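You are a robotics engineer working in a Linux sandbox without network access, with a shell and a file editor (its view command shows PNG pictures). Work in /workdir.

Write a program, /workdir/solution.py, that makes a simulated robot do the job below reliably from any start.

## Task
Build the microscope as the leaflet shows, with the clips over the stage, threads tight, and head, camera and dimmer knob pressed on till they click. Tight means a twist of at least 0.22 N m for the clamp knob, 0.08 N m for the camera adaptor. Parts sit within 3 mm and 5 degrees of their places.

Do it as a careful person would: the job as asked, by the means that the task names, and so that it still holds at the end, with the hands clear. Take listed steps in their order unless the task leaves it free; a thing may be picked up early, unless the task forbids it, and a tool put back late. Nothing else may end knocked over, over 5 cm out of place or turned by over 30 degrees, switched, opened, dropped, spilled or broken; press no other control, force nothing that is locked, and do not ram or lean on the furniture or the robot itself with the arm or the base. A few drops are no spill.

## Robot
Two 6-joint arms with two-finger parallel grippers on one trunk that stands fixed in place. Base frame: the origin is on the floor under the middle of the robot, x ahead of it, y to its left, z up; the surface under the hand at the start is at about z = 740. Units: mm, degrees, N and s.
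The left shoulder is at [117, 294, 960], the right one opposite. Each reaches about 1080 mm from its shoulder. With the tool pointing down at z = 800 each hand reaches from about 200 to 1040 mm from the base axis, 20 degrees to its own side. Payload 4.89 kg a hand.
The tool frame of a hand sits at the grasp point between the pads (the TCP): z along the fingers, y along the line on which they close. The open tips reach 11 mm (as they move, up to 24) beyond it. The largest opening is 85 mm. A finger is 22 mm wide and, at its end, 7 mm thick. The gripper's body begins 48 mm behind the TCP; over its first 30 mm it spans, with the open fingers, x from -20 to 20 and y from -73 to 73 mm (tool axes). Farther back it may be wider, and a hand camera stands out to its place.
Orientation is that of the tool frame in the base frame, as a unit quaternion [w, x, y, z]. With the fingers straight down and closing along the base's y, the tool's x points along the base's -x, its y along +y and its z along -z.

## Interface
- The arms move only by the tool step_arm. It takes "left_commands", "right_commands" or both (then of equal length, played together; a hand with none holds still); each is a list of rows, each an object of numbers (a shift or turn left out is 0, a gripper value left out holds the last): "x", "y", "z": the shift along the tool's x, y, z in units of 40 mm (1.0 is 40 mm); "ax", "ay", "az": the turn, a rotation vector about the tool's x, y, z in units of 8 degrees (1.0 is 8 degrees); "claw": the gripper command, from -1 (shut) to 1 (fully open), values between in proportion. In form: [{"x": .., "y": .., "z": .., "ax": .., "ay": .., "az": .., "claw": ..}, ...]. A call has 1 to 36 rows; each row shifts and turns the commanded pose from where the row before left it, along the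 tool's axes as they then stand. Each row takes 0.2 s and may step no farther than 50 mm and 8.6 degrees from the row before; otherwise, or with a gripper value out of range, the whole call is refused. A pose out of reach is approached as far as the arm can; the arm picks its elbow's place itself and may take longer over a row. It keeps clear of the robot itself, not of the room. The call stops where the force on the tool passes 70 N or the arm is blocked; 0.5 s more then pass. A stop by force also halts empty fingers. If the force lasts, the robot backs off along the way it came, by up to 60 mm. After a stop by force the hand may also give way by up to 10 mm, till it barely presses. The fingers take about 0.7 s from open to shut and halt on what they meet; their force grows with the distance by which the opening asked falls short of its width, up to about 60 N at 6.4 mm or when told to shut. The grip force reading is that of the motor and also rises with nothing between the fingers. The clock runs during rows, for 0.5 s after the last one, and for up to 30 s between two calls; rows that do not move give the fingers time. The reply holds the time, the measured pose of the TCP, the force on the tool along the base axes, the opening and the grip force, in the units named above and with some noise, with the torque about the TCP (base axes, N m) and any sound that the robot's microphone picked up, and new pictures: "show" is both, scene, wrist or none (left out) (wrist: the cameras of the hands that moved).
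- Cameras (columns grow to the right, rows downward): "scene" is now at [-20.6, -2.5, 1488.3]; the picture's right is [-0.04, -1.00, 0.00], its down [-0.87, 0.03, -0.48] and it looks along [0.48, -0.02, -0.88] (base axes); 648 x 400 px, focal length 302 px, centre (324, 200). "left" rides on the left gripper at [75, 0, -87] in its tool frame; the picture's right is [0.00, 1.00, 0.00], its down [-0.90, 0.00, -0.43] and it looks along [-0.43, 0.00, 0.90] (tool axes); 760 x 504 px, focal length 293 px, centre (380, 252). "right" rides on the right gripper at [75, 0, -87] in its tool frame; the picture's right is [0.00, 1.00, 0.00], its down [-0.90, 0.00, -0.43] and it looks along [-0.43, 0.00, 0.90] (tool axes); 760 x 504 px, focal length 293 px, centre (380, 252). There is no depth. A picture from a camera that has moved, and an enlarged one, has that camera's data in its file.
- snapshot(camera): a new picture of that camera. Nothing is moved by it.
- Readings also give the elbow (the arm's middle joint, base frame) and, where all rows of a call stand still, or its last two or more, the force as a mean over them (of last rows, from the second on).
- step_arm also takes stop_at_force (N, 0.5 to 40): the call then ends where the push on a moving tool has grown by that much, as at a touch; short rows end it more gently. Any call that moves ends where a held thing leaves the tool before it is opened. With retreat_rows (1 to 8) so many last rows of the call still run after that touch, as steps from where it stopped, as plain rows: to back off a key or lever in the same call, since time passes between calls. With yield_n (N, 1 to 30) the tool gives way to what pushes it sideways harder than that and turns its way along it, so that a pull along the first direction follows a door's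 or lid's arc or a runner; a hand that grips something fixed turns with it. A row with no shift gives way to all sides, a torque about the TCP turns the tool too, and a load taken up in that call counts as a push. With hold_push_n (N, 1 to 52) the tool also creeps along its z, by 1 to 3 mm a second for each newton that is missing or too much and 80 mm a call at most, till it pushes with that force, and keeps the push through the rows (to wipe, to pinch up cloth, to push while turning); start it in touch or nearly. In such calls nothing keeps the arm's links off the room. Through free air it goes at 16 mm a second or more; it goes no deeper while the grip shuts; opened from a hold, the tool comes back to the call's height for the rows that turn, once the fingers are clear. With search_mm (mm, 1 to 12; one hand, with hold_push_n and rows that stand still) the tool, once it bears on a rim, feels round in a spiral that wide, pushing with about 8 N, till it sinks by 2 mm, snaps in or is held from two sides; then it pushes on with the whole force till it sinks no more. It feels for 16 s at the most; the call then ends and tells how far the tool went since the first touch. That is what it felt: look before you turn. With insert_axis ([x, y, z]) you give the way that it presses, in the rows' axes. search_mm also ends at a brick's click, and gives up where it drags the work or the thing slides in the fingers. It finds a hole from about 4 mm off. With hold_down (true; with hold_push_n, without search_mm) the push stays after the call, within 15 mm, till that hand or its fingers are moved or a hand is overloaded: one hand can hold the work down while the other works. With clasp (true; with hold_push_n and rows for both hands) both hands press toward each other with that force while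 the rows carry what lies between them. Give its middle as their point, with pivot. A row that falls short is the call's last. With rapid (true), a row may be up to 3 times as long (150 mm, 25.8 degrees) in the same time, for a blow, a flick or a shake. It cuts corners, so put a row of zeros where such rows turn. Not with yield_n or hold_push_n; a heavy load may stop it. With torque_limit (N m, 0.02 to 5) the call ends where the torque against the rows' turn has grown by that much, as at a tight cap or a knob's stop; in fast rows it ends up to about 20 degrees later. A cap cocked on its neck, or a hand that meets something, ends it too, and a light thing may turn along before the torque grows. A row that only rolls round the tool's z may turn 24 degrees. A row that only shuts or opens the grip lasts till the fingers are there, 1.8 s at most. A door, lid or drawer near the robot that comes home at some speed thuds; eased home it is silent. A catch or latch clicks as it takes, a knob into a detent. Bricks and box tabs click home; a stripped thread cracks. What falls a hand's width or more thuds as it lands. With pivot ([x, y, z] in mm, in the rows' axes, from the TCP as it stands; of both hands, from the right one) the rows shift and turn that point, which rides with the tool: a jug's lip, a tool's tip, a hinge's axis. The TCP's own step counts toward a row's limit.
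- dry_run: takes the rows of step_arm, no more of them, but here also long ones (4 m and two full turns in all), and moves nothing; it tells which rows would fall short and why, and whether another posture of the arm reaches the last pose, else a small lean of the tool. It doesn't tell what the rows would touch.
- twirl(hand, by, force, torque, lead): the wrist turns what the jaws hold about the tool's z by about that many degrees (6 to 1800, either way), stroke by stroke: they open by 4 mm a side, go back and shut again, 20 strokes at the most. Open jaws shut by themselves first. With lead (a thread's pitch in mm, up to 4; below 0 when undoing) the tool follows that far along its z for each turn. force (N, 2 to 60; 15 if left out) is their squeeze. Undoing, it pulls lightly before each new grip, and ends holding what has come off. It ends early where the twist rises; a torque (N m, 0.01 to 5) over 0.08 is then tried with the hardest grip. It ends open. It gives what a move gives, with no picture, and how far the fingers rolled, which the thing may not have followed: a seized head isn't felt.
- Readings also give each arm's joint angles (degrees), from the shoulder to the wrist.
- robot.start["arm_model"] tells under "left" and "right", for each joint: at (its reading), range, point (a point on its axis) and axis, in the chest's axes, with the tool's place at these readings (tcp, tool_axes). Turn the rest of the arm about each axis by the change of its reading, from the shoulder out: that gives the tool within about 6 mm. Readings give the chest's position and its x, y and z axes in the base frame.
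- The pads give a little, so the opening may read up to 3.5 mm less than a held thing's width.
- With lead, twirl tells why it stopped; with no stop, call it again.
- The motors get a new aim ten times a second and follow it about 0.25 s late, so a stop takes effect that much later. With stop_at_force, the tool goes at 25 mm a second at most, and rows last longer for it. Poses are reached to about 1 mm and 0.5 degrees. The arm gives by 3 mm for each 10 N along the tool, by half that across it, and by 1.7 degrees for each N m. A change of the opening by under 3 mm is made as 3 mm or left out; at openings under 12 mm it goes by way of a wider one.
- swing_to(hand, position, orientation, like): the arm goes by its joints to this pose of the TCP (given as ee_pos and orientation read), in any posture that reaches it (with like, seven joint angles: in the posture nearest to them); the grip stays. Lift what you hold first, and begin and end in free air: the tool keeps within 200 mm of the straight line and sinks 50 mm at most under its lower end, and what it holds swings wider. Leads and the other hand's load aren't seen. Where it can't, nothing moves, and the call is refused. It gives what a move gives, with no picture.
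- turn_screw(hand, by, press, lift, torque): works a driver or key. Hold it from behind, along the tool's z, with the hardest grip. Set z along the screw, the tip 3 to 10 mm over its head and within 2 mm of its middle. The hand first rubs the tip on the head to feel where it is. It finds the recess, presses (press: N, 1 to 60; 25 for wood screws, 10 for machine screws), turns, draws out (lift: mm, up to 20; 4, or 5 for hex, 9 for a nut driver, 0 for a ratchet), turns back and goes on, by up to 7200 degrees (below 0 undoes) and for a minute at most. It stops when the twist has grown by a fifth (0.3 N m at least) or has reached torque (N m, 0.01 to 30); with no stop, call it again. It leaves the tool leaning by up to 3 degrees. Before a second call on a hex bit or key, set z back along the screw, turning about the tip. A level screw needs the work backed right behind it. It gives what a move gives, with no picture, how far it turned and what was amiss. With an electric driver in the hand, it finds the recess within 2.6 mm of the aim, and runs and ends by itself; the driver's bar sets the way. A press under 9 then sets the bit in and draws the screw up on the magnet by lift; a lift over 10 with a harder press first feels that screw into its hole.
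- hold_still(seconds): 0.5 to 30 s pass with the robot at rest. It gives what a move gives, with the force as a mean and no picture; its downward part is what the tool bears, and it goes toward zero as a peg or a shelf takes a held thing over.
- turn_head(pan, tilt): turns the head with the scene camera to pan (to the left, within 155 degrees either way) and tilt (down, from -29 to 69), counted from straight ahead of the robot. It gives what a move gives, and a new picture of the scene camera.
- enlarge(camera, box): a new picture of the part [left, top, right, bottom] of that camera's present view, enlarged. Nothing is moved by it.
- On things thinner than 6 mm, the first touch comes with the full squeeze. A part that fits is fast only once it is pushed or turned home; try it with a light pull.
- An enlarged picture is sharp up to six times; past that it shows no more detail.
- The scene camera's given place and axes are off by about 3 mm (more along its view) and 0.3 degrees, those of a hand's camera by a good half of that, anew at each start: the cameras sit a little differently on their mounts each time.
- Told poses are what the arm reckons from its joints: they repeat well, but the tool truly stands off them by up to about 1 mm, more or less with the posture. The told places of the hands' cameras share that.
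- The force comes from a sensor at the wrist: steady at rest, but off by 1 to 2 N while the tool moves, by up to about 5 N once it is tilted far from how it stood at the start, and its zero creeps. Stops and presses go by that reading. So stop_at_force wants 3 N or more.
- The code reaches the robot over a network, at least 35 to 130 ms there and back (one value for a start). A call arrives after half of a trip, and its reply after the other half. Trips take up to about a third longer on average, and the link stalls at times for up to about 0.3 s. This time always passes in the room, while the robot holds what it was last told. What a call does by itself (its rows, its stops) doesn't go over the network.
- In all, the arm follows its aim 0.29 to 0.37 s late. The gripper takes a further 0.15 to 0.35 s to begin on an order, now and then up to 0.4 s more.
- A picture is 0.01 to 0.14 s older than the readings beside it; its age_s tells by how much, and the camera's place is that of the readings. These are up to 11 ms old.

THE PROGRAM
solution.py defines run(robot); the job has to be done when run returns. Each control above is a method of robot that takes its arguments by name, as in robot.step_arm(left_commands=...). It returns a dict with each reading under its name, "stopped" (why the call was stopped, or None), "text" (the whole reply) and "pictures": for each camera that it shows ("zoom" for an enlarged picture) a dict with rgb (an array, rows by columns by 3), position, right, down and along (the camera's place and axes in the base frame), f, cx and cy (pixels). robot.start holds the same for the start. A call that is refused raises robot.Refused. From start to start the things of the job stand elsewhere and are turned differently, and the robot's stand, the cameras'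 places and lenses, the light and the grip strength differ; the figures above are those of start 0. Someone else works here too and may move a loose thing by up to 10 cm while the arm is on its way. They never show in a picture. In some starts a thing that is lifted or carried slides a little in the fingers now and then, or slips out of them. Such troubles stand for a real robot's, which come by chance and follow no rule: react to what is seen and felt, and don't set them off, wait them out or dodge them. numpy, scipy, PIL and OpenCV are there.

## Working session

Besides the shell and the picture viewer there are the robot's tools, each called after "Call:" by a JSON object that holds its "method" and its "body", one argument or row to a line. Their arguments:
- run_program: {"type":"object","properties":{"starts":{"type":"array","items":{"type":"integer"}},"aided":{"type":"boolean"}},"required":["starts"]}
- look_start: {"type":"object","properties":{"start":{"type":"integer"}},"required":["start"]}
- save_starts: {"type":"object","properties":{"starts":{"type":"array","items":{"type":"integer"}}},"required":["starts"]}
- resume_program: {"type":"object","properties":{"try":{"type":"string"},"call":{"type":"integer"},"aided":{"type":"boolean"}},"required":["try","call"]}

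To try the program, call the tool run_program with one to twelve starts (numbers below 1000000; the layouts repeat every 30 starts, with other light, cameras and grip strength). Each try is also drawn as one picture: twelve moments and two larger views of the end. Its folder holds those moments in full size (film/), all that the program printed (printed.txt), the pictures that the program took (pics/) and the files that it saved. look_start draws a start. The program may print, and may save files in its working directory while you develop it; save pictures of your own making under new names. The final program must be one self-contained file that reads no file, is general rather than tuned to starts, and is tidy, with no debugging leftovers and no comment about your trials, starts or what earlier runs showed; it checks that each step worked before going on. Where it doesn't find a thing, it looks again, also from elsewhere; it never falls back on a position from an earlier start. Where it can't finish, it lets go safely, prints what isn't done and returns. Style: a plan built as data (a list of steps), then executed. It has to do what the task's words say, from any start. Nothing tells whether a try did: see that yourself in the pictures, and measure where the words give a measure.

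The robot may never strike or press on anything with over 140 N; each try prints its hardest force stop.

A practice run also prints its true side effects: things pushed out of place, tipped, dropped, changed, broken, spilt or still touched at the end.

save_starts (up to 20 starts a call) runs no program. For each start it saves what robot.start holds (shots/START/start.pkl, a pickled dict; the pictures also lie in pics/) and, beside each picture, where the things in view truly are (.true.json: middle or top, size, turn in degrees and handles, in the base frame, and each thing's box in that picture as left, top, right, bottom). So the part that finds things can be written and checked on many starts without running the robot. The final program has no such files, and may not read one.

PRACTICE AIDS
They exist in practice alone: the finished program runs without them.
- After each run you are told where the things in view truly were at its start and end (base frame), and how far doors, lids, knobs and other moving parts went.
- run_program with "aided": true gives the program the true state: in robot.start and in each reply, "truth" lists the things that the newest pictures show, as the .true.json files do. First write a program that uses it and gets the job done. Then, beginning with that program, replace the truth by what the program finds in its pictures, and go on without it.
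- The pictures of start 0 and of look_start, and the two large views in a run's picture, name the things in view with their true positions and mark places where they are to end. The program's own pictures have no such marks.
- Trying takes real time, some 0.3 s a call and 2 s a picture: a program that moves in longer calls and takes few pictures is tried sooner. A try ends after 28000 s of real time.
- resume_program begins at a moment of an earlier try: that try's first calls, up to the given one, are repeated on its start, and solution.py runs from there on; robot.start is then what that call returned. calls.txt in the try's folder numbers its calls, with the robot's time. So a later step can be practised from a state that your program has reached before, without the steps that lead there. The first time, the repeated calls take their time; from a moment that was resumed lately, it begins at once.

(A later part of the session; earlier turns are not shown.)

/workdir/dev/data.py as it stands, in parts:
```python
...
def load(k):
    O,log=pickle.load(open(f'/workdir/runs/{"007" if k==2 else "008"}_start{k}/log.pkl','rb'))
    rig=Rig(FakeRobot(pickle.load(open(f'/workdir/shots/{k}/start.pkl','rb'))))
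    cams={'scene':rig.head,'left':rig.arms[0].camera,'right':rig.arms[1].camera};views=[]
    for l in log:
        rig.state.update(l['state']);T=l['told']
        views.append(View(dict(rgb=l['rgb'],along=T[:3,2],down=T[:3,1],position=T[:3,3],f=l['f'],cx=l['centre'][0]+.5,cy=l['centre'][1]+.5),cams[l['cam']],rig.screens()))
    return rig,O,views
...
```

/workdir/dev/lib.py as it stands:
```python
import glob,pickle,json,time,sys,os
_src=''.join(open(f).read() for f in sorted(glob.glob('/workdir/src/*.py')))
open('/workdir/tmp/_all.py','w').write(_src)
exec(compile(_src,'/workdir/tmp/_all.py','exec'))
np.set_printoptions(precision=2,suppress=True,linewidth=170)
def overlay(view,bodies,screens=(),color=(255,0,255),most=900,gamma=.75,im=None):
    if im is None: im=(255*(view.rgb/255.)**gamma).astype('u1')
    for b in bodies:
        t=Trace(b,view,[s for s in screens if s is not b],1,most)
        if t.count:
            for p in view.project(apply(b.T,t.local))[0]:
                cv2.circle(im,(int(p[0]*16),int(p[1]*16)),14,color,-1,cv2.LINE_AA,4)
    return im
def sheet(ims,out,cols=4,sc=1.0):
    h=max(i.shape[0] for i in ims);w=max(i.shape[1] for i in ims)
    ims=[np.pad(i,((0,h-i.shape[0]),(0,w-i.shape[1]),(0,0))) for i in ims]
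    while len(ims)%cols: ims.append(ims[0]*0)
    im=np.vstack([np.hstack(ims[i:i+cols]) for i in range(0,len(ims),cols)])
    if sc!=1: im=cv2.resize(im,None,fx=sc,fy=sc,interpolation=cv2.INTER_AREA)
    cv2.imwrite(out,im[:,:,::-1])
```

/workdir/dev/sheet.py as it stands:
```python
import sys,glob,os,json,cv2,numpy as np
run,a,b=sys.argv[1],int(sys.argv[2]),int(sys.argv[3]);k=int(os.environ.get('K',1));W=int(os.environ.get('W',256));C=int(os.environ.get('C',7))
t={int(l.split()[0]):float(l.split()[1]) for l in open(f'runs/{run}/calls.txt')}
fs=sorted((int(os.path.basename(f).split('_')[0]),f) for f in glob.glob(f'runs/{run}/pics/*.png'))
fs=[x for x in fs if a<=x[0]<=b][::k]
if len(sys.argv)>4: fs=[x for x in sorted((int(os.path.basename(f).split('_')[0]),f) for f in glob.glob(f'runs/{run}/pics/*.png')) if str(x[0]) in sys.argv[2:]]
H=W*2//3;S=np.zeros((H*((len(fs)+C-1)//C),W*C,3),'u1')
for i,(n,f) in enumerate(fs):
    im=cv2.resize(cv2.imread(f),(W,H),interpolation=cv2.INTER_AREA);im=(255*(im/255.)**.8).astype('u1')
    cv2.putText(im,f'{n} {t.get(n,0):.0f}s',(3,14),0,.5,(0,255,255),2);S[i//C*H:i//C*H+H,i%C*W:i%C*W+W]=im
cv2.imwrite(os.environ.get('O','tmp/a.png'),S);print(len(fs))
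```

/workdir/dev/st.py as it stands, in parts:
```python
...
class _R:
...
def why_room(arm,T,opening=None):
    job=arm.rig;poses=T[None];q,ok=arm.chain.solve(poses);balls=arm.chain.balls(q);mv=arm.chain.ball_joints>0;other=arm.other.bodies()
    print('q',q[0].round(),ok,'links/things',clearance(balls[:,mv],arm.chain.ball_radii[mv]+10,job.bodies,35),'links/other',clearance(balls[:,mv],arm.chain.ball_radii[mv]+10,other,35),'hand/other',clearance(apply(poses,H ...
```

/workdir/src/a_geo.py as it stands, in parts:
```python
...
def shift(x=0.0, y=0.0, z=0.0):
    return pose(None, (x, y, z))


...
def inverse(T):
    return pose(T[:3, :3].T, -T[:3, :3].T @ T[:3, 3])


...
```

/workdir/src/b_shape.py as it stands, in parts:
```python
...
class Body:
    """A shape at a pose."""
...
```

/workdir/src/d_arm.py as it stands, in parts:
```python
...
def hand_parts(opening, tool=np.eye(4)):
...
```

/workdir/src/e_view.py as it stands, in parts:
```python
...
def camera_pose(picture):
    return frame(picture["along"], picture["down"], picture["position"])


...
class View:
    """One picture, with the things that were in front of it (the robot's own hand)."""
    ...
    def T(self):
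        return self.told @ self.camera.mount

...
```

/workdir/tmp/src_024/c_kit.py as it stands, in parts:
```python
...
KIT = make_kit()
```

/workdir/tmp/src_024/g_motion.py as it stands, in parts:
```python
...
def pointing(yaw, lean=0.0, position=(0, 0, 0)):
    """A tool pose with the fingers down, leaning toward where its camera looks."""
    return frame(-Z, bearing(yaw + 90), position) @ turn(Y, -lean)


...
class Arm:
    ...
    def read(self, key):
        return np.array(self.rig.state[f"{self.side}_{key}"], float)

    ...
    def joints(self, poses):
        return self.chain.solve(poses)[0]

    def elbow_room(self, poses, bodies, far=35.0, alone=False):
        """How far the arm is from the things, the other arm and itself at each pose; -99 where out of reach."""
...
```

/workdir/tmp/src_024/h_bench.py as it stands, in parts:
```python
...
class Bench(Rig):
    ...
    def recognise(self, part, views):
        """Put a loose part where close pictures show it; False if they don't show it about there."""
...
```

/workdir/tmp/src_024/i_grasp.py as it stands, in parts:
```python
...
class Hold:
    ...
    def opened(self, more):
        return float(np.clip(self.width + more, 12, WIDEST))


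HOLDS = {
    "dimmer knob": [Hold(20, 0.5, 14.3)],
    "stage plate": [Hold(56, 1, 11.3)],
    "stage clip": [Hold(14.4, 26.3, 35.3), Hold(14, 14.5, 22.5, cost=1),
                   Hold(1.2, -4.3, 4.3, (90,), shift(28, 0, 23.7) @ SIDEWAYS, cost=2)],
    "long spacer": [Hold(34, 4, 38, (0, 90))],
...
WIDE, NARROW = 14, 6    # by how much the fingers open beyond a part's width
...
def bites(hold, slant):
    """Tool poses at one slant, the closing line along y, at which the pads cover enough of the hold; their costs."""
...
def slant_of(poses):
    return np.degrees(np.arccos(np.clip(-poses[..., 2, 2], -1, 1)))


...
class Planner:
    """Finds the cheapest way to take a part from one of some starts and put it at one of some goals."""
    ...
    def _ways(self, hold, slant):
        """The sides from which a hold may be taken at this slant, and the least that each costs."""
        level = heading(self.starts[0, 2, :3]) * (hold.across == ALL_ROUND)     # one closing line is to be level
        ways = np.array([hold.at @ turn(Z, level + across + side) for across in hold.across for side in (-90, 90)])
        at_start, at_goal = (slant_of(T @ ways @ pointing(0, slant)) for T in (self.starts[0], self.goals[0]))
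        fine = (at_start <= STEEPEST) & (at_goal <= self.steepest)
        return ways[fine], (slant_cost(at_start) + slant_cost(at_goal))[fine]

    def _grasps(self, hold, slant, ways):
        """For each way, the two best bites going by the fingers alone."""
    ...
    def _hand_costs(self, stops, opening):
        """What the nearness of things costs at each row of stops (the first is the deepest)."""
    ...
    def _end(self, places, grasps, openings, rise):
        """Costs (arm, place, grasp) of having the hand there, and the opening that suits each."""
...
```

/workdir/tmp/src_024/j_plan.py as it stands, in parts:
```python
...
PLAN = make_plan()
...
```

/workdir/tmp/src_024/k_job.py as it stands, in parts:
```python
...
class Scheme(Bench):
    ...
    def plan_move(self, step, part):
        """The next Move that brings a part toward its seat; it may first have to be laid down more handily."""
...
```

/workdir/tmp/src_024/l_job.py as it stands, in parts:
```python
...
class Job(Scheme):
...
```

View /workdir/tmp/a.png

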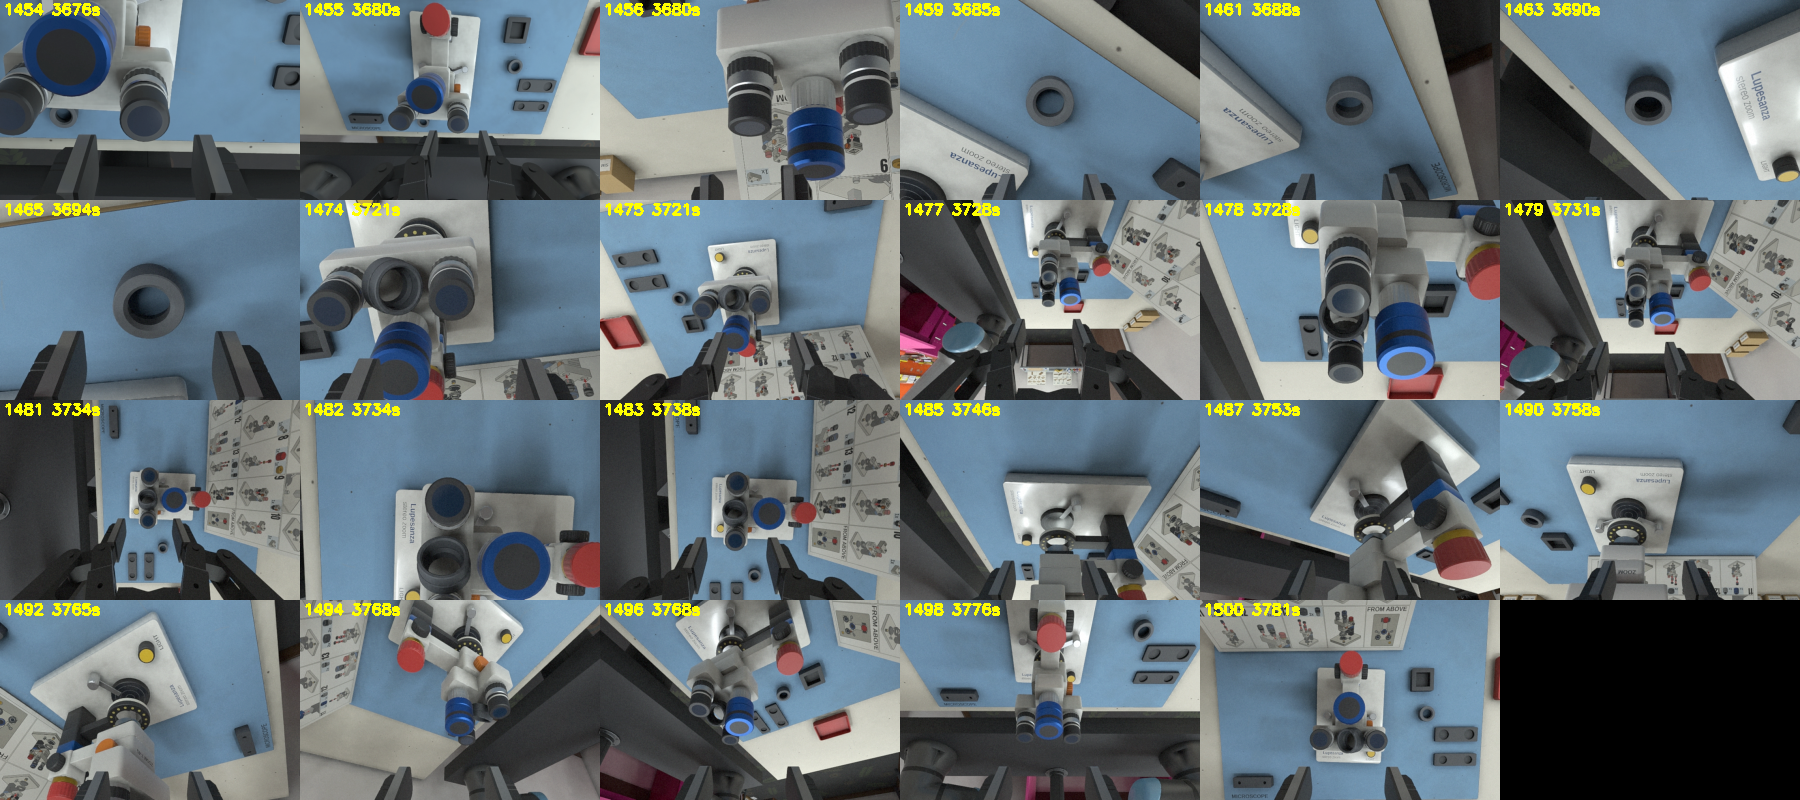

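View /workdir/tmp/b.png

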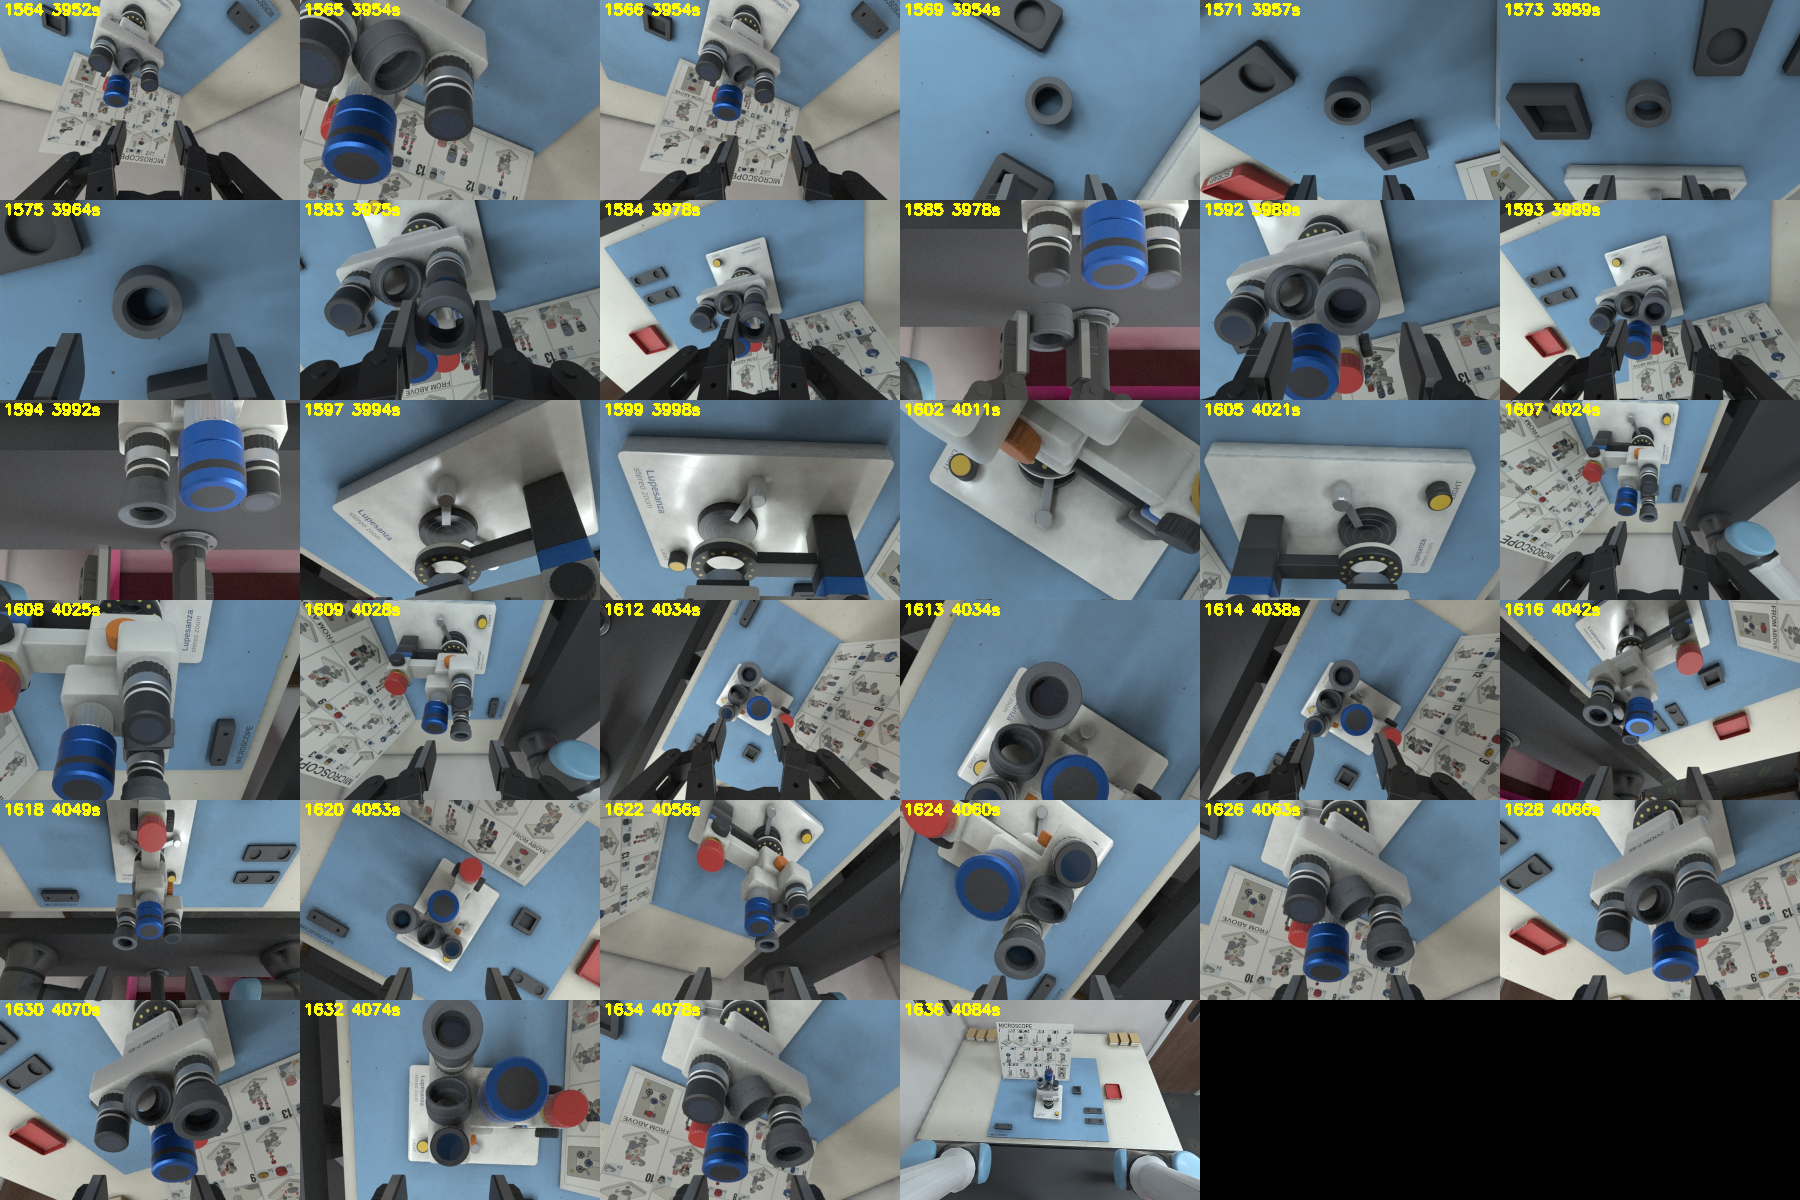

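```bash
cd /workdir && awk '$2>1350 && $2<1700 {printf "%s:%s:%s ", $1,int($2),substr($4,1,1)}' runs/025_start24/calls.txt; echo; W=256 C=7 python dev/sheet.py 025_start24 605 688; python - <<'E'
import json
for n in (607,609,611,613,615,617,619):
    try: print(n,json.load(open(f'/workdir/runs/025_start24/pics/{n}_zoom.json'))['position'])
    except Exception as e: pass
E
```

```text
549:1355:t 550:1356:s 551:1357:s 552:1357:e 553:1357:e 554:1358:e 555:1364:s 556:1365:s 557:1369:s 558:1369:e 559:1373:s 560:1373:e 561:1375:s 562:1375:e 563:1407:s 564:1407:e 565:1411:s 566:1411:e 567:1416:s 568:1416:e 569:1447:s 570:1447:e 571:1451:s 572:1451:e 573:1457:s 574:1457:e 575:1466:s 576:1473:s 577:1474:s 578:1474:e 579:1475:s 580:1477:s 581:1480:s 582:1482:s 583:1489:s 584:1490:s 585:1492:s 586:1494:s 587:1496:s 588:1497:s 589:1501:s 590:1502:s 591:1505:s 592:1506:e 593:1510:s 594:1510:e 595:1517:s 596:1518:e 597:1524:s 598:1525:s 599:1533:s 600:1533:e 601:1537:s 602:1537:e 603:1545:s 604:1545:e 605:1552:s 606:1552:s 607:1560:s 608:1561:s 609:1561:e 610:1565:s 611:1565:e 612:1573:s 613:1573:e 614:1580:s 615:1588:s 616:1589:s 617:1589:e 618:1593:s 619:1593:e 620:1601:s 621:1601:e 622:1631:s 623:1632:e 624:1636:s 625:1636:e 626:1641:s 627:1641:e 628:1678:s 629:1679:t 630:1679:e 631:1679:e 632:1679:e 633:1679:e 634:1683:s 635:1684:s 636:1684:e 637:1686:s 638:1686:e 639:1689:s 640:1689:e 641:1691:s 642:1691:e 643:1695:s 644:1695:e 645:1697:s 646:1697:e 
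29
607 [419.0, 30.1, 1062.7]
609 [737.8, 166.8, 1062.1]
613 [288.0, -324.8, 966.9]
615 [330.2, -209.0, 916.6]
617 [261.6, -156.1, 953.6]
```

View /workdir/tmp/a.png

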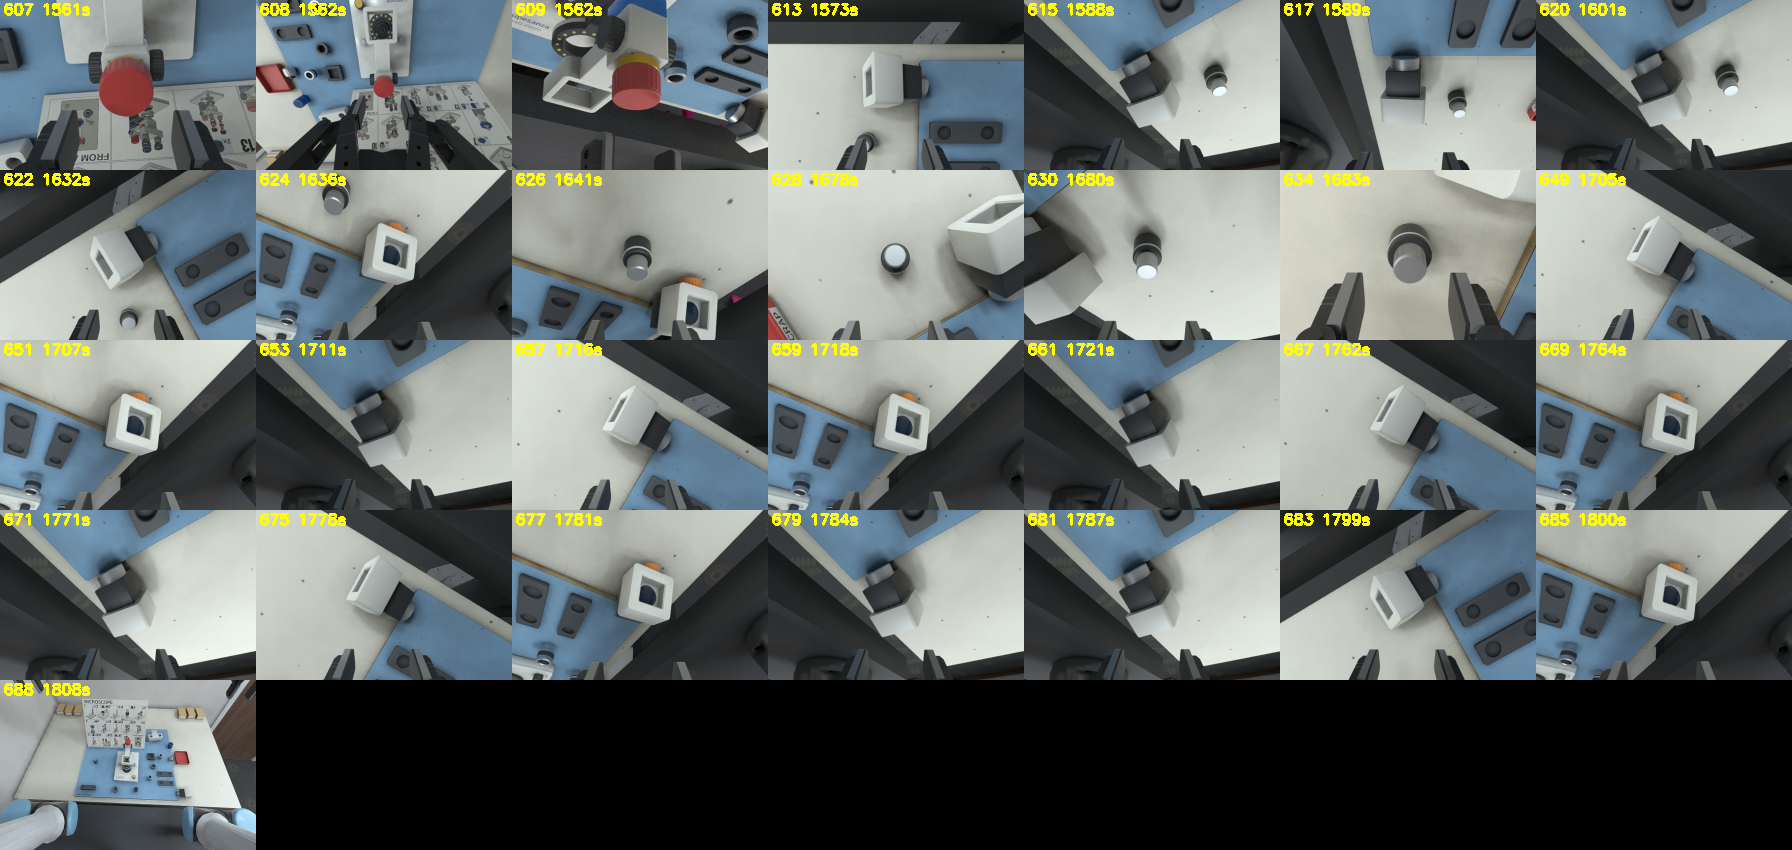

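Call:
{"method": "save_starts", "body": {
  "starts": [24]
}}

```text
shots/24: start.pkl, pics/000_scene.true.json, pics/000_right.true.json, pics/000_left.true.json
```

```bash
cd /workdir && awk '$2>2700 && $2<3060 {printf "%s:%s:%s ", $1,int($2),substr($4,1,1)}' runs/025_start24/calls.txt; echo; W=224 C=8 python dev/sheet.py 025_start24 1110 1215; cat dev/st.py; cat dev/exp_cup.py; ls runs/021_start71 | grep -c pkl
```

```text
1036:2725:s 1037:2725:e 1038:2730:s 1039:2730:e 1040:2737:s 1041:2737:e 1042:2746:s 1043:2756:s 1044:2758:s 1045:2759:s 1046:2759:e 1047:2760:s 1048:2762:s 1049:2765:s 1050:2766:s 1051:2772:s 1052:2773:s 1053:2775:s 1054:2777:s 1055:2778:s 1056:2780:s 1057:2787:s 1058:2788:s 1059:2791:s 1060:2792:e 1061:2794:s 1062:2795:e 1063:2799:s 1064:2799:e 1065:2803:s 1066:2803:e 1067:2804:s 1068:2806:s 1069:2809:s 1070:2811:s 1071:2813:s 1072:2818:s 1073:2822:s 1074:2823:s 1075:2823:e 1076:2823:e 1077:2824:e 1078:2827:s 1079:2829:s 1080:2832:s 1081:2834:s 1082:2835:s 1083:2837:s 1084:2837:e 1085:2837:e 1086:2837:e 1087:2846:s 1088:2847:s 1089:2854:s 1090:2854:e 1091:2857:s 1092:2857:e 1093:2860:s 1094:2860:e 1095:2868:s 1096:2868:e 1097:2869:s 1098:2871:s 1099:2874:s 1100:2876:s 1101:2877:s 1102:2879:s 1103:2881:s 1104:2881:e 1105:2886:s 1106:2886:e 1107:2891:s 1108:2891:e 1109:2900:s 1110:2900:e 1111:2901:s 1112:2903:s 1113:2905:s 1114:2907:s 1115:2912:s 1116:2915:s 1117:2916:s 1118:2920:s 1119:2920:s 1120:2921:e 1121:2921:e 1122:2921:e 1123:2924:s 1124:2927:s 1125:2929:s 1126:2931:s 1127:2932:s 1128:2932:e 1129:2932:e 1130:2933:e 1131:2936:s 1132:2938:s 1133:2939:s 1134:2944:s 1135:2946:s 1136:2948:s 1137:2948:e 1138:2948:e 1139:2949:e 1140:2955:s 1141:2958:s 1142:2958:e 1143:2962:s 1144:2962:e 1145:2969:s 1146:2969:e 1147:2979:s 1148:2980:s 1149:2980:e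 1150:2981:s 1151:2983:s 1152:2986:s 1153:2988:s 1154:2993:s 1155:2995:s 1156:2996:s 1157:2998:s 1158:2999:s 1159:3002:s 1160:3002:e 1161:3006:s 1162:3006:e 1163:3012:s 1164:3012:e 1165:3021:s 1166:3025:s 1167:3025:e 1168:3026:s 1169:3028:s 1170:3030:s 1171:3032:s 1172:3037:s 1173:3040:s 1174:3044:s 1175:3044:e 1176:3044:e 1177:3045:e 1178:3048:s 1179:3050:s 
31
exec(open('/workdir/dev/lib.py').read())
class _R:
    def __init__(s,start): s.start=start
def restore(run,name):
    k=int(run.split('start')[1]);S=pickle.load(open(f'/workdir/runs/{run}/{name}.pkl','rb'));P=S
    if 'job' in S: S=S['job']
    job=Job(_R(pickle.load(open(f'/workdir/shots/{k%30}/start.pkl' if not os.path.exists(f'/workdir/runs/{run}/start.pkl') else f'/workdir/runs/{run}/start.pkl','rb'))))
    B=lambda x:Body(KIT[x[0]],x[1].copy())
    job.furniture=[B(x) for x in S['furniture']];job.loose=[B(x) for x in S['loose']];job.built={k:B(x) for k,x in S['built'].items()}
    cams={c.name:c for c in (job.head,job.arms[0].camera,job.arms[1].camera)}
    for c,(m,t,s) in zip(cams.values(),S['mounts']): c.mount,c.tint,c.seat=m,t,s
    job.todo=[s for s in PLAN if s.name in S['todo']];job.state.update(S['state'])
    for a,aim,l in zip(job.arms,S['aims'],S['loads']): a.aim=aim;a.load=l and B(l)
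    job.views=[]
    shapes={s.name:s for s in (FINGER,INNER_LINK,OUTER_LINK,PALM)}
    for v in P.get('views',[]):
        w=View.__new__(View);w.rgb=cv2.imdecode(v['png'],1);w.camera=cams[v['cam']];w.told=v['told'];w.f=v['f'];w.centre=v['centre'];w.size=np.array(w.rgb.shape[1::-1]);w.screens=[Body(shapes[n],T) for n,T in v['screens']]
        job.views.append(w)
    job.noted=[B(x) for x in P.get('bodies',[])];job.words=P.get('words')
    return job
def why_room(arm,T,opening=None):
    job=arm.rig;poses=T[None];q,ok=arm.chain.solve(poses);balls=arm.chain.balls(q);mv=arm.chain.ball_joints>0;other=arm.other.bodies()
    print('q',q[0].round(),ok,'links/things',clearance(balls[:,mv],arm.chain.ball_radii[mv]+10,job.bodies,35),'links/other',clearance(balls[:,mv],arm.chain.ball_radii[mv]+10,other,35),'hand/other',clearance(apply(poses,HAND_BALLS[:,:3]),HAND_BALLS[:,3]+10,other,35),'self',arm.chain.self_clearance(balls,poses)-15,'hand',hand_room(poses,arm.opening if opening is None else opening,[*job.bodies,*job.stand],arm.load))
def _truth(job,tag):
    T=job.state.get('truth') or []
    _log('T',tag,[(t['name'],t['centre'],t.get('tilt')) for t in T if t['name'] in('eye cup','eyepiece') and 'centre' in t])
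def _mend(self):
    for _ in range(3):
        if not self.review(): break
    _truth(self,'mended')
def _sabotage(self,name,how,u=None):
    step=LOOSE_FITS[name];part=self.built.pop(name);T=part.T.copy();self.loose.append(part);self.part=part;self.mishaps=[];self.todo.insert(0,step)
    _log('SABOTAGE',name,how,u)
    try:
        self.take_at_seat(step);arm=self.move.arm;start=arm.aim
        if how=='drop':
            arm.slide(moved(arm.aim,45*Z),25);arm.travel(moved(arm.aim,(u[0],u[1],-120)));arm.load=None;self.loose.append(part);arm.grip(50);arm.play([],wait=3)
        else:
            arm.slide(moved(start,11*Z),15);_log('lifted',arm.opening);arm.slide(moved(start,(u[0],u[1],11)),15);arm.slide(moved(start,(u[0],u[1],1)),10);self.let_go()
    except Trouble as e:
        _log('sabotage trouble',e)
        if self.move.arm.load is not None: self.let_go()
    self.loose=without(self.loose,[part]);part.T=T;self.built[name]=part;self.todo.remove(step);self.move=self.part=None
def work(self):
    step=self.todo[0];P=pickle.load(open(_CFG['resume'],'rb'));arm=self.arms[1]
    arm.aim=pose(arm.aim[:3,:3],arm.tool[:3,3])
    arm.load=Body(step.shape,P['job']['loads'][1][1]);self.part=Body(step.shape,arm.held.T)
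    self.move=Move(arm,HOLDS['eye cup'][0],inverse(arm.load.T),49,arm.held.T,self.seat(step),0)
    height=lambda:float(arm.held.T[2,3]-self.seat(step)[2,3])
    arm.ease(moved(arm.tool,-(height()+1)*Z),10,stop_at_force=5);_log('on',height(),arm.read('force'))
    arm.slide(moved(arm.aim, -(height() + 8) * Z), 10, stop_at_force=14);_log('down',height(),arm.read('force'))
    self.let_go();_log('opening',arm.opening);self.do(step,self.part);self.do(self.todo[0]);_mend(self)
    for a in _CFG['sabotage']:
        _sabotage(self,*a);_mend(self)
Job.work=work
208
```

View /workdir/tmp/a.png

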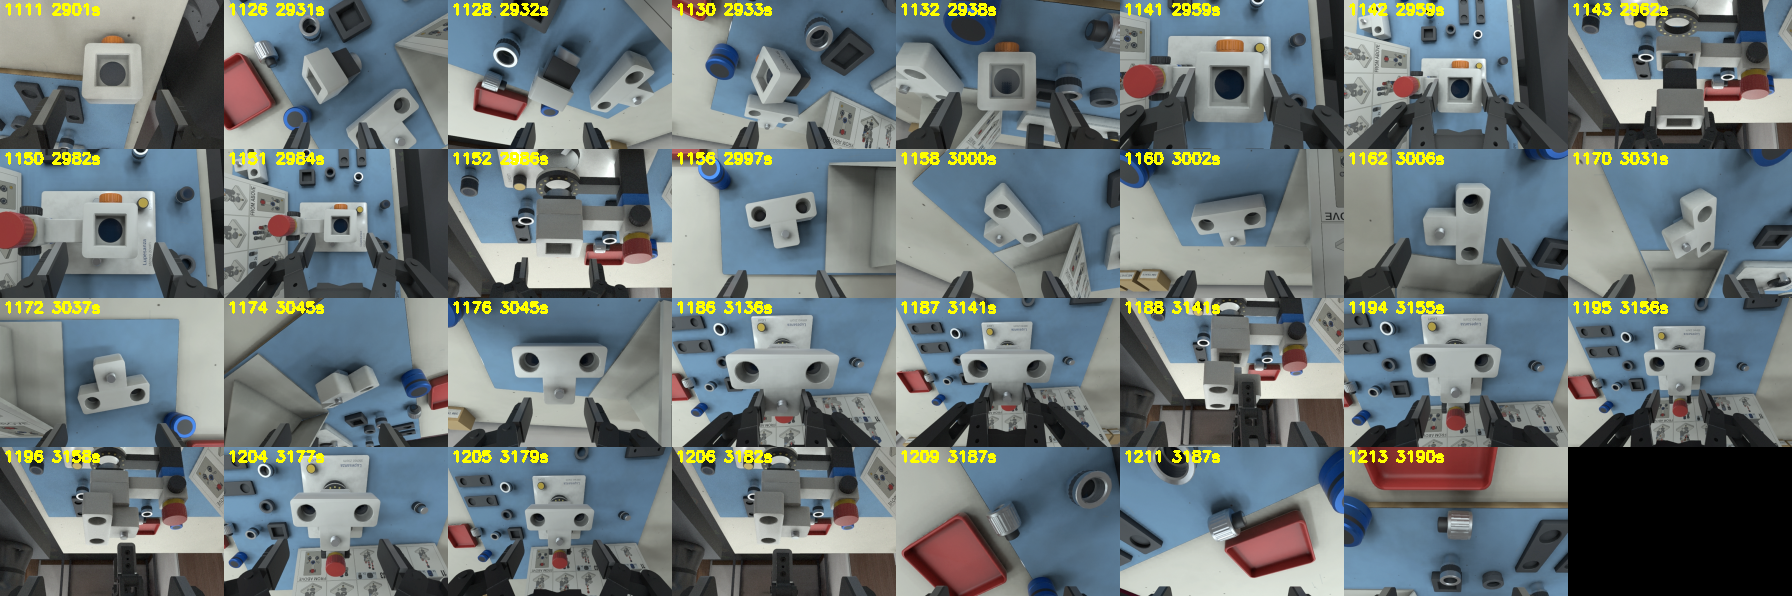

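```bash
cd /workdir && cat dev/lib.py | cut -c1-220; python - <<'E'
import json
for t in json.load(open('/workdir/shots/24/pics/000_scene.true.json')):
    print({k:v for k,v in t.items() if k not in('box','handles')}) if isinstance(t,dict) and t['name'] in ('zoom body','eyepiece','head','dimmer knob') or 'mat' in str(t)[:40] or 'base' in str(t)[:40] else None
E
for r in runs/024_start72 runs/024_start74; do python - <<E
import pickle,numpy as np
np.set_printoptions(precision=0,suppress=True)
S=pickle.load(open('$r/s00.pkl','rb'));print([(n,T[:3,3]) for n,T in S['furniture']],S['built']['base'][1][:3,3])
E
done
```

```text
import glob,pickle,json,time,sys,os
_src=''.join(open(f).read() for f in sorted(glob.glob('/workdir/src/*.py')))
open('/workdir/tmp/_all.py','w').write(_src)
exec(compile(_src,'/workdir/tmp/_all.py','exec'))
np.set_printoptions(precision=2,suppress=True,linewidth=170)
def overlay(view,bodies,screens=(),color=(255,0,255),most=900,gamma=.75,im=None):
    if im is None: im=(255*(view.rgb/255.)**gamma).astype('u1')
    for b in bodies:
        t=Trace(b,view,[s for s in screens if s is not b],1,most)
        if t.count:
            for p in view.project(apply(b.T,t.local))[0]:
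                cv2.circle(im,(int(p[0]*16),int(p[1]*16)),14,color,-1,cv2.LINE_AA,4)
    return im
def sheet(ims,out,cols=4,sc=1.0):
    h=max(i.shape[0] for i in ims);w=max(i.shape[1] for i in ims)
    ims=[np.pad(i,((0,h-i.shape[0]),(0,w-i.shape[1]),(0,0))) for i in ims]
    while len(ims)%cols: ims.append(ims[0]*0)
    im=np.vstack([np.hstack(ims[i:i+cols]) for i in range(0,len(ims),cols)])
    if sc!=1: im=cv2.resize(im,None,fx=sc,fy=sc,interpolation=cv2.INTER_AREA)
    cv2.imwrite(out,im[:,:,::-1])
[('mat', array([496., -24., 739.])), ('table', array([611., -24., 739.])), ('leaflet', array([575.,  66., 749.])), ('wall', array([394., 646., 739.])), ('clip rack', array([270., 210., 751.])), ('tube rack', array([ 381., -275.,  750.])), ('eyepiece rack', array([ 321., -275.,  750.])), ('head rack', array([ 504., -190.,  749.])), ('scrap tray', array([ 513., -409.,  739.]))] [396. -25. 749.]
[('mat', array([645.,  24., 739.])), ('table', array([760.,  23., 739.])), ('leaflet', array([725., 113., 749.])), ('wall', array([547., 694., 740.])), ('clip rack', array([420., 259., 751.])), ('tube rack', array([ 529., -227.,  750.])), ('eyepiece rack', array([ 469., -227.,  750.])), ('head rack', array([ 654., -142.,  749.])), ('scrap tray', array([ 660., -362.,  738.]))] [545.  24. 749.]
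```

```bash
cd /workdir && cat > dev/z24.py <<'E'
exec(open('/workdir/dev/st.py').read())
from PIL import Image
def pic(run,n,kind='zoom'):
    d=json.load(open(f'/workdir/runs/{run}/pics/{n:03d}_{kind}.json'));d['rgb']=np.array(Image.open(f'/workdir/runs/{run}/pics/{n:03d}_{kind}.png').convert('RGB'));return d
def world24():
    job=Job(_R(pickle.load(open('/workdir/shots/24/start.pkl','rb'))))
    S=pickle.load(open('/workdir/runs/024_start72/s10.pkl','rb'));M=shift(0,50,0)
    B=lambda x:Body(KIT[x[0]],M@x[1])
    job.furniture=[B(x) for x in S['furniture']];job.built={k:B(x) for k,x in S['built'].items()};job.todo=PLAN[10:]
    for a in job.arms:
        a.aim=a.parking;q=a.joints(a.parking[None])[0];j=a.read('joint angles');j[a.chain.moving]=q
        job.state[f'{a.side}_joint angles']=j;job.state[f'{a.side}_ee_pos']=a.parking[:3,3];job.state[f'{a.side}_orientation']=np.roll(Rotation.from_matrix(a.parking[:3,:3]).as_quat(),1)
    return job
if __name__=='__main__':
    job=world24();arm=job.arms[1]
    views=[View(pic('025_start24',n),arm.camera,hand_parts(47,camera_pose(pic('025_start24',n))@inverse(arm.camera.seat))) for n in (649,651,653)]
    part=Body(KIT['zoom body'],shift(258,-324,740));job.loose=[part]
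    print(job.recognise(part,views),part.middle,part.T);pickle.dump(part.T,open('tmp/z24.pkl','wb'))
    sheet([overlay(v,[part]) for v in views],'tmp/a.png',3,.6)
    t=time.time()
    try: m=job.plan_move(PLAN[10],part);print(m.arm.side,m.hold.width,m.cost,slant_of(m.start@m.grasp))
    except Trouble as e: print(e)
    print(time.time()-t);print(arm.chain.points,arm.chain.limits)
    for yaw in range(0,360,45):
      print(yaw,[ (int(arm.elbow_room(T[None],job.furniture,alone=True)[0]),int(arm.joints(T[None])[0][2])) for lean in (-45,-30,-15,0,15,30,45) for T in [pointing(yaw,lean,part.middle)]])
E
OMP_NUM_THREADS=1 python dev/z24.py
```

```text
True [ 252.64 -322.93  771.95] [[   0.11    0.99    0.02  257.5 ]
 [  -0.43    0.06   -0.9  -289.35]
 [  -0.89    0.09    0.44  756.2 ]
 [   0.      0.      0.      1.  ]]
there is no room to take the zoom body
43.30238485336304
[[  59.9 -419.9  959.9]
 [  35.6 -284.1  959.9]
 [ 179.7 -391.3 1366.7]
 [ 545.3 -325.9 1241.2]
 [ 522.9 -200.8 1241.2]
 [ 621.3 -183.2 1141.2]] [[-170.  170.]
 [ -95.  112.]
 [   2.  146.]
 [ -66.  273.]
 [  20.  160.]
 [-175.  175.]]
0 [(35, 139), (-99, 148), (-99, 158), (-99, 168), (-99, 182), (-99, 198), (-99, 161)]
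45 [(35, 139), (-99, 148), (-99, 158), (-99, 168), (-99, 175), (-99, 198), (-99, 193)]
90 [(-99, 149), (-99, 157), (-99, 163), (-99, 168), (-99, 170), (-99, 169), (-99, 167)]
135 [(-99, 167), (-99, 171), (-99, 172), (-99, 168), (-99, 162), (-99, 156), (-99, 149)]
180 [(-99, 171), (-99, 195), (-99, 182), (-99, 168), (-99, 158), (-99, 148), (-99, 139)]
225 [(-99, 193), (-99, 198), (-99, 175), (-99, 168), (-99, 158), (-99, 148), (35, 139)]
270 [(-99, 167), (-99, 169), (-99, 170), (-99, 168), (-99, 163), (-99, 157), (-99, 149)]
315 [(-99, 149), (-99, 156), (-99, 162), (-99, 168), (-99, 172), (-99, 171), (-99, 167)]
```

```bash
cd /workdir && cat > tmp/z2.py <<'E'
__name__='x';exec(open('/workdir/dev/z24.py').read())
job=world24();part=Body(KIT['zoom body'],pickle.load(open('tmp/z24.pkl','rb')));job.loose=[part];arm=job.arms[0]
for yaw in range(0,360,45):
    print(yaw,[ int(arm.elbow_room(T[None],job.furniture,alone=True)[0]) for lean in (-45,-30,-15,0,15,30,45) for T in [pointing(yaw,lean,part.middle)]])
why_room(arm,pointing(0,0,part.middle+20*Z));why_room(arm,pointing(-90,0,part.middle+20*Z));why_room(arm,pointing(-90,-30,part.middle+20*Z))
P=Planner(job,part,[part.T],[part.T],30)
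for hold in HOLDS['zoom body']:
  for slant in range(-165,181,15):
    ways,_=P._ways(hold,slant)
    if not len(ways) or not len(bites(hold,slant)[1]): continue
    g,own=P._grasps(hold,slant,ways)
    if not len(g): print(hold.width,slant,'no grasps');continue
    picks,_=P._end(P.starts,g,[hold.opened(WIDE),hold.opened(NARROW)],30)
    poses=part.T@g
    print(hold.width,slant,slant_of(poses).round(),'hand',P._hand_costs([poses],hold.opened(NARROW)),'L',picks[0,0],'R',picks[1,0])
E
OMP_NUM_THREADS=1 python tmp/z2.py | cut -c1-200
```

```text
0 [35, 35, 35, 10, -25, -74, -106]
45 [35, 35, 35, 10, -10, -31, -60]
90 [13, 31, 16, 10, 11, 12, -99]
135 [-37, -24, -6, 10, 33, 35, -99]
180 [-106, -73, -25, 10, 35, 35, 35]
225 [-60, -31, -10, 10, 35, 35, 35]
270 [-99, 12, 11, 10, 16, 31, 13]
315 [-99, 35, 32, 10, -6, -24, -37]
q [ 65.  49.  72. 121.  90.  65.] [ True] links/things [35] links/other [35] hand/other [32] self [76.77] hand [5.12]
q [ 65.  49.  72. 121.  90. -25.] [ True] links/things [35] links/other [35] hand/other [35] self [67.93] hand [9.45]
q [ 69.  70.  28.  70. 100. -19.] [ True] links/things [35] links/other [35] hand/other [35] self [56.3] hand [10.07]
40 -120 [56. 56.] hand [0.17 0.14] L [inf inf] R [inf inf]
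40 -105 [41. 41.] hand [0. 0.] L [inf inf] R [inf inf]
40 -90 [27. 27.] hand [0. 0.] L [inf inf] R [inf inf]
40 -75 [12. 12.] hand [0. 0.] L [inf inf] R [inf inf]
40 -60 [6. 6.] hand [0. 0.] L [inf inf] R [inf inf]
40 -45 no grasps
40 -30 no grasps
40 -15 no grasps
40 15 no grasps
40 30 no grasps
40 45 no grasps
40 60 [6. 6.] hand [0. 0.] L [inf inf] R [inf inf]
40 75 [12. 12.] hand [0. 0.] L [inf inf] R [inf inf]
40 90 [27. 27.] hand [0. 0.] L [inf inf] R [inf inf]
40 105 [41. 41.] hand [0. 0.] L [inf inf] R [inf inf]
40 120 [56. 56.] hand [inf inf] L [inf inf] R [inf inf]
65 -120 [56. 56.] hand [0.2  0.16] L [inf inf] R [inf inf]
65 -105 [41. 41.] hand [0. 0.] L [inf inf] R [inf inf]
65 -90 [27. 27.] hand [0. 0.] L [inf inf] R [inf inf]
65 -75 [12. 12.] hand [0. 0.] L [inf inf] R [inf inf]
65 -60 [6. 6.] hand [0. 0.] L [inf inf] R [inf inf]
65 -45 [20. 20.] hand [0. 0.] L [inf inf] R [inf inf]
65 -30 [34. 34.] hand [0. 0.] L [inf inf] R [inf inf]
65 -15 [49. 49.] hand [0. 0.] L [inf inf] R [inf inf]
65 15 [49. 49.] hand [0. 0.] L [inf inf] R [inf inf]
65 30 [34. 34.] hand [0. 0.] L [inf inf] R [inf inf]
65 45 [20. 20.] hand [0. 0.] L [inf inf] R [inf inf]
65 60 [6. 6.] hand [0. 0.] L [inf inf] R [inf inf]
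65 75 [12. 12.] hand [0. 0.] L [inf inf] R [inf inf]
65 90 [27. 27.] hand [0. 0.] L [inf inf] R [inf inf]
65 105 [41. 41.] hand [0. 0.] L [inf inf] R [inf inf]
65 120 [56. 56.] hand [0.53 0.39] L [inf inf] R [inf inf]
```

```bash
cd /workdir && python - <<'E'
import glob,json,os,numpy as np
fs=sorted((int(os.path.basename(f).split('_')[0]),f) for f in glob.glob('runs/025_start24/pics/*.json'))
out=[]
for n,f in fs:
    if n<1636: continue
    d=json.load(open(f));p=np.array(d['position'])
    if 'scene' in f: out.append(f'\n[{n} scene]')
    elif p[2]<1000 : out.append(f'{n}:{p.round().astype(int).tolist()}'.replace(' ',''))
print(' '.join(out)[:5000])
E
tail -n 45 runs/025_start24/calls.txt | awk '{printf "%s:%s:%s ", $1,$2,substr($4,1,1)}'; W=224 C=8 python dev/sheet.py 025_start24 2590 2680
```

```text
[1636 scene] 1673:[494,125,983] 1675:[391,245,926] 1677:[386,244,926] 1679:[495,109,983] 1682:[531,-162,998] 1684:[348,-147,940] 1686:[752,-412,916] 1688:[909,-344,966] 1690:[939,-433,928] 1692:[824,-482,891] 1694:[936,-598,890] 1696:[981,-510,928] 1698:[879,-581,891] 1700:[839,-651,976] 1704:[744,-482,975] 1706:[940,-288,974] 
[1719 scene] 1757:[497,125,984] 1759:[394,245,926] 1763:[833,-590,916] 1765:[967,-482,975] 1767:[969,-397,975] 1769:[908,-558,918] 1771:[862,-557,916] 1773:[924,-398,974] 
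[1786 scene] 1825:[498,125,984] 1827:[394,245,926] 1829:[396,244,926] 1831:[504,108,984] 1834:[530,-162,998] 1836:[348,-145,941] 1838:[434,-331,966] 1840:[602,-315,916] 
[1865 scene] 1901:[488,126,983] 1903:[460,264,927] 1905:[459,263,927] 1907:[593,187,926] 1911:[530,-162,997] 1913:[348,-147,941] 1915:[372,-322,984] 1917:[356,-140,927] 
[1928 scene] 1966:[496,126,985] 1968:[390,244,927] 1970:[390,243,928] 1972:[498,110,984] 1976:[529,-162,996] 1978:[348,-147,941] 1982:[414,121,984] 1984:[386,260,927] 
[2007 scene] 2045:[492,125,984] 2047:[387,244,927] 2049:[389,242,927] 2051:[498,109,985] 2056:[530,-162,998] 2058:[347,-147,941] 2060:[754,-410,916] 2062:[907,-479,965] 
[2086 scene] 2124:[500,127,984] 2126:[396,244,928] 2128:[389,243,928] 2130:[498,108,985] 2135:[532,-163,997] 2137:[348,-148,940] 2139:[377,-322,984] 2141:[360,-141,927] 
[2166 scene] 2209:[498,126,983] 2211:[393,244,927] 2213:[392,243,927] 2215:[501,109,984] 2220:[531,-162,998] 2222:[347,-147,941] 2225:[340,-321,982] 2227:[324,-140,925] 2229:[342,-358,975] 2232:[268,-625,975] 2234:[340,-553,974] 
[2266 scene] 2306:[497,126,984] 2308:[393,244,928] 2310:[389,244,928] 2312:[498,108,983] 2316:[529,-161,997] 2318:[348,-148,941] 2321:[376,-321,983] 2323:[359,-140,925] 
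[2336 scene] 2379:[486,126,984] 2381:[459,266,927] 2383:[466,263,925] 2385:[601,184,924] 2390:[531,-162,998] 2392:[348,-148,941] 2394:[435,-335,967] 2396:[601,-316,916] 
[2421 scene] 2462:[500,126,984] 2464:[396,244,927] 2466:[392,243,927] 2468:[502,108,985] 2473:[531,-162,998] 2475:[348,-148,941] 2478:[330,-235,975] 2480:[496,-217,925] 2484:[244,172,920] 2486:[299,226,919] 2488:[298,226,919] 2490:[244,172,920] 2492:[244,172,920] 2494:[268,131,975] 2496:[74,132,976] 2503:[188,128,926] 2505:[109,29,885] 2507:[223,29,884] 2510:[294,200,920] 2512:[279,128,883] 
[2536 scene] 2575:[492,126,984] 2577:[387,243,926] 2579:[391,242,926] 2581:[501,109,984] 2584:[530,-162,997] 2586:[347,-148,940] 2589:[753,-410,916] 2591:[906,-479,966] 
[2615 scene] 2656:[495,125,984] 2658:[391,244,927] 2660:[392,243,927] 2662:[501,109,984] 2665:[530,-162,997] 2668:[348,-146,940] 2671:[752,-411,916] 2673:[906,-479,965] 2676:[1020,-372,925]
2565:6138.7:s 2566:6138.8:e 2567:6142.1:s 2568:6142.2:e 2569:6144.3:s 2570:6145.2:s 2571:6145.3:e 2572:6148.6:s 2573:6149.5:s 2574:6149.6:e 2575:6151.7:s 2576:6152.6:s 2577:6152.7:e 2578:6154.6:s 2579:6155.5:s 2580:6155.6:e 2581:6160.1:s 2582:6160.2:e 2583:6163.1:s 2584:6172.3:s 2585:6172.3:e 2586:6176.1:s 2587:6176.2:e 2588:6181.7:s 2589:6181.8:e 2590:6185.1:s 2591:6185.2:e 2592:6188.9:s 2593:6192.2:s 2594:6192.3:e 2595:6194.8:s 2596:6195.7:s 2597:6195.8:e 2598:6199.2:s 2599:6200.1:s 2600:6200.2:e 2601:6203.7:s 2602:6203.8:e 2603:6211.5:s 2604:6212.4:s 2605:6212.5:e 2606:6214.6:s 2607:6216.1:s 2608:6224.3:s 2609:6225.4:s 39
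```

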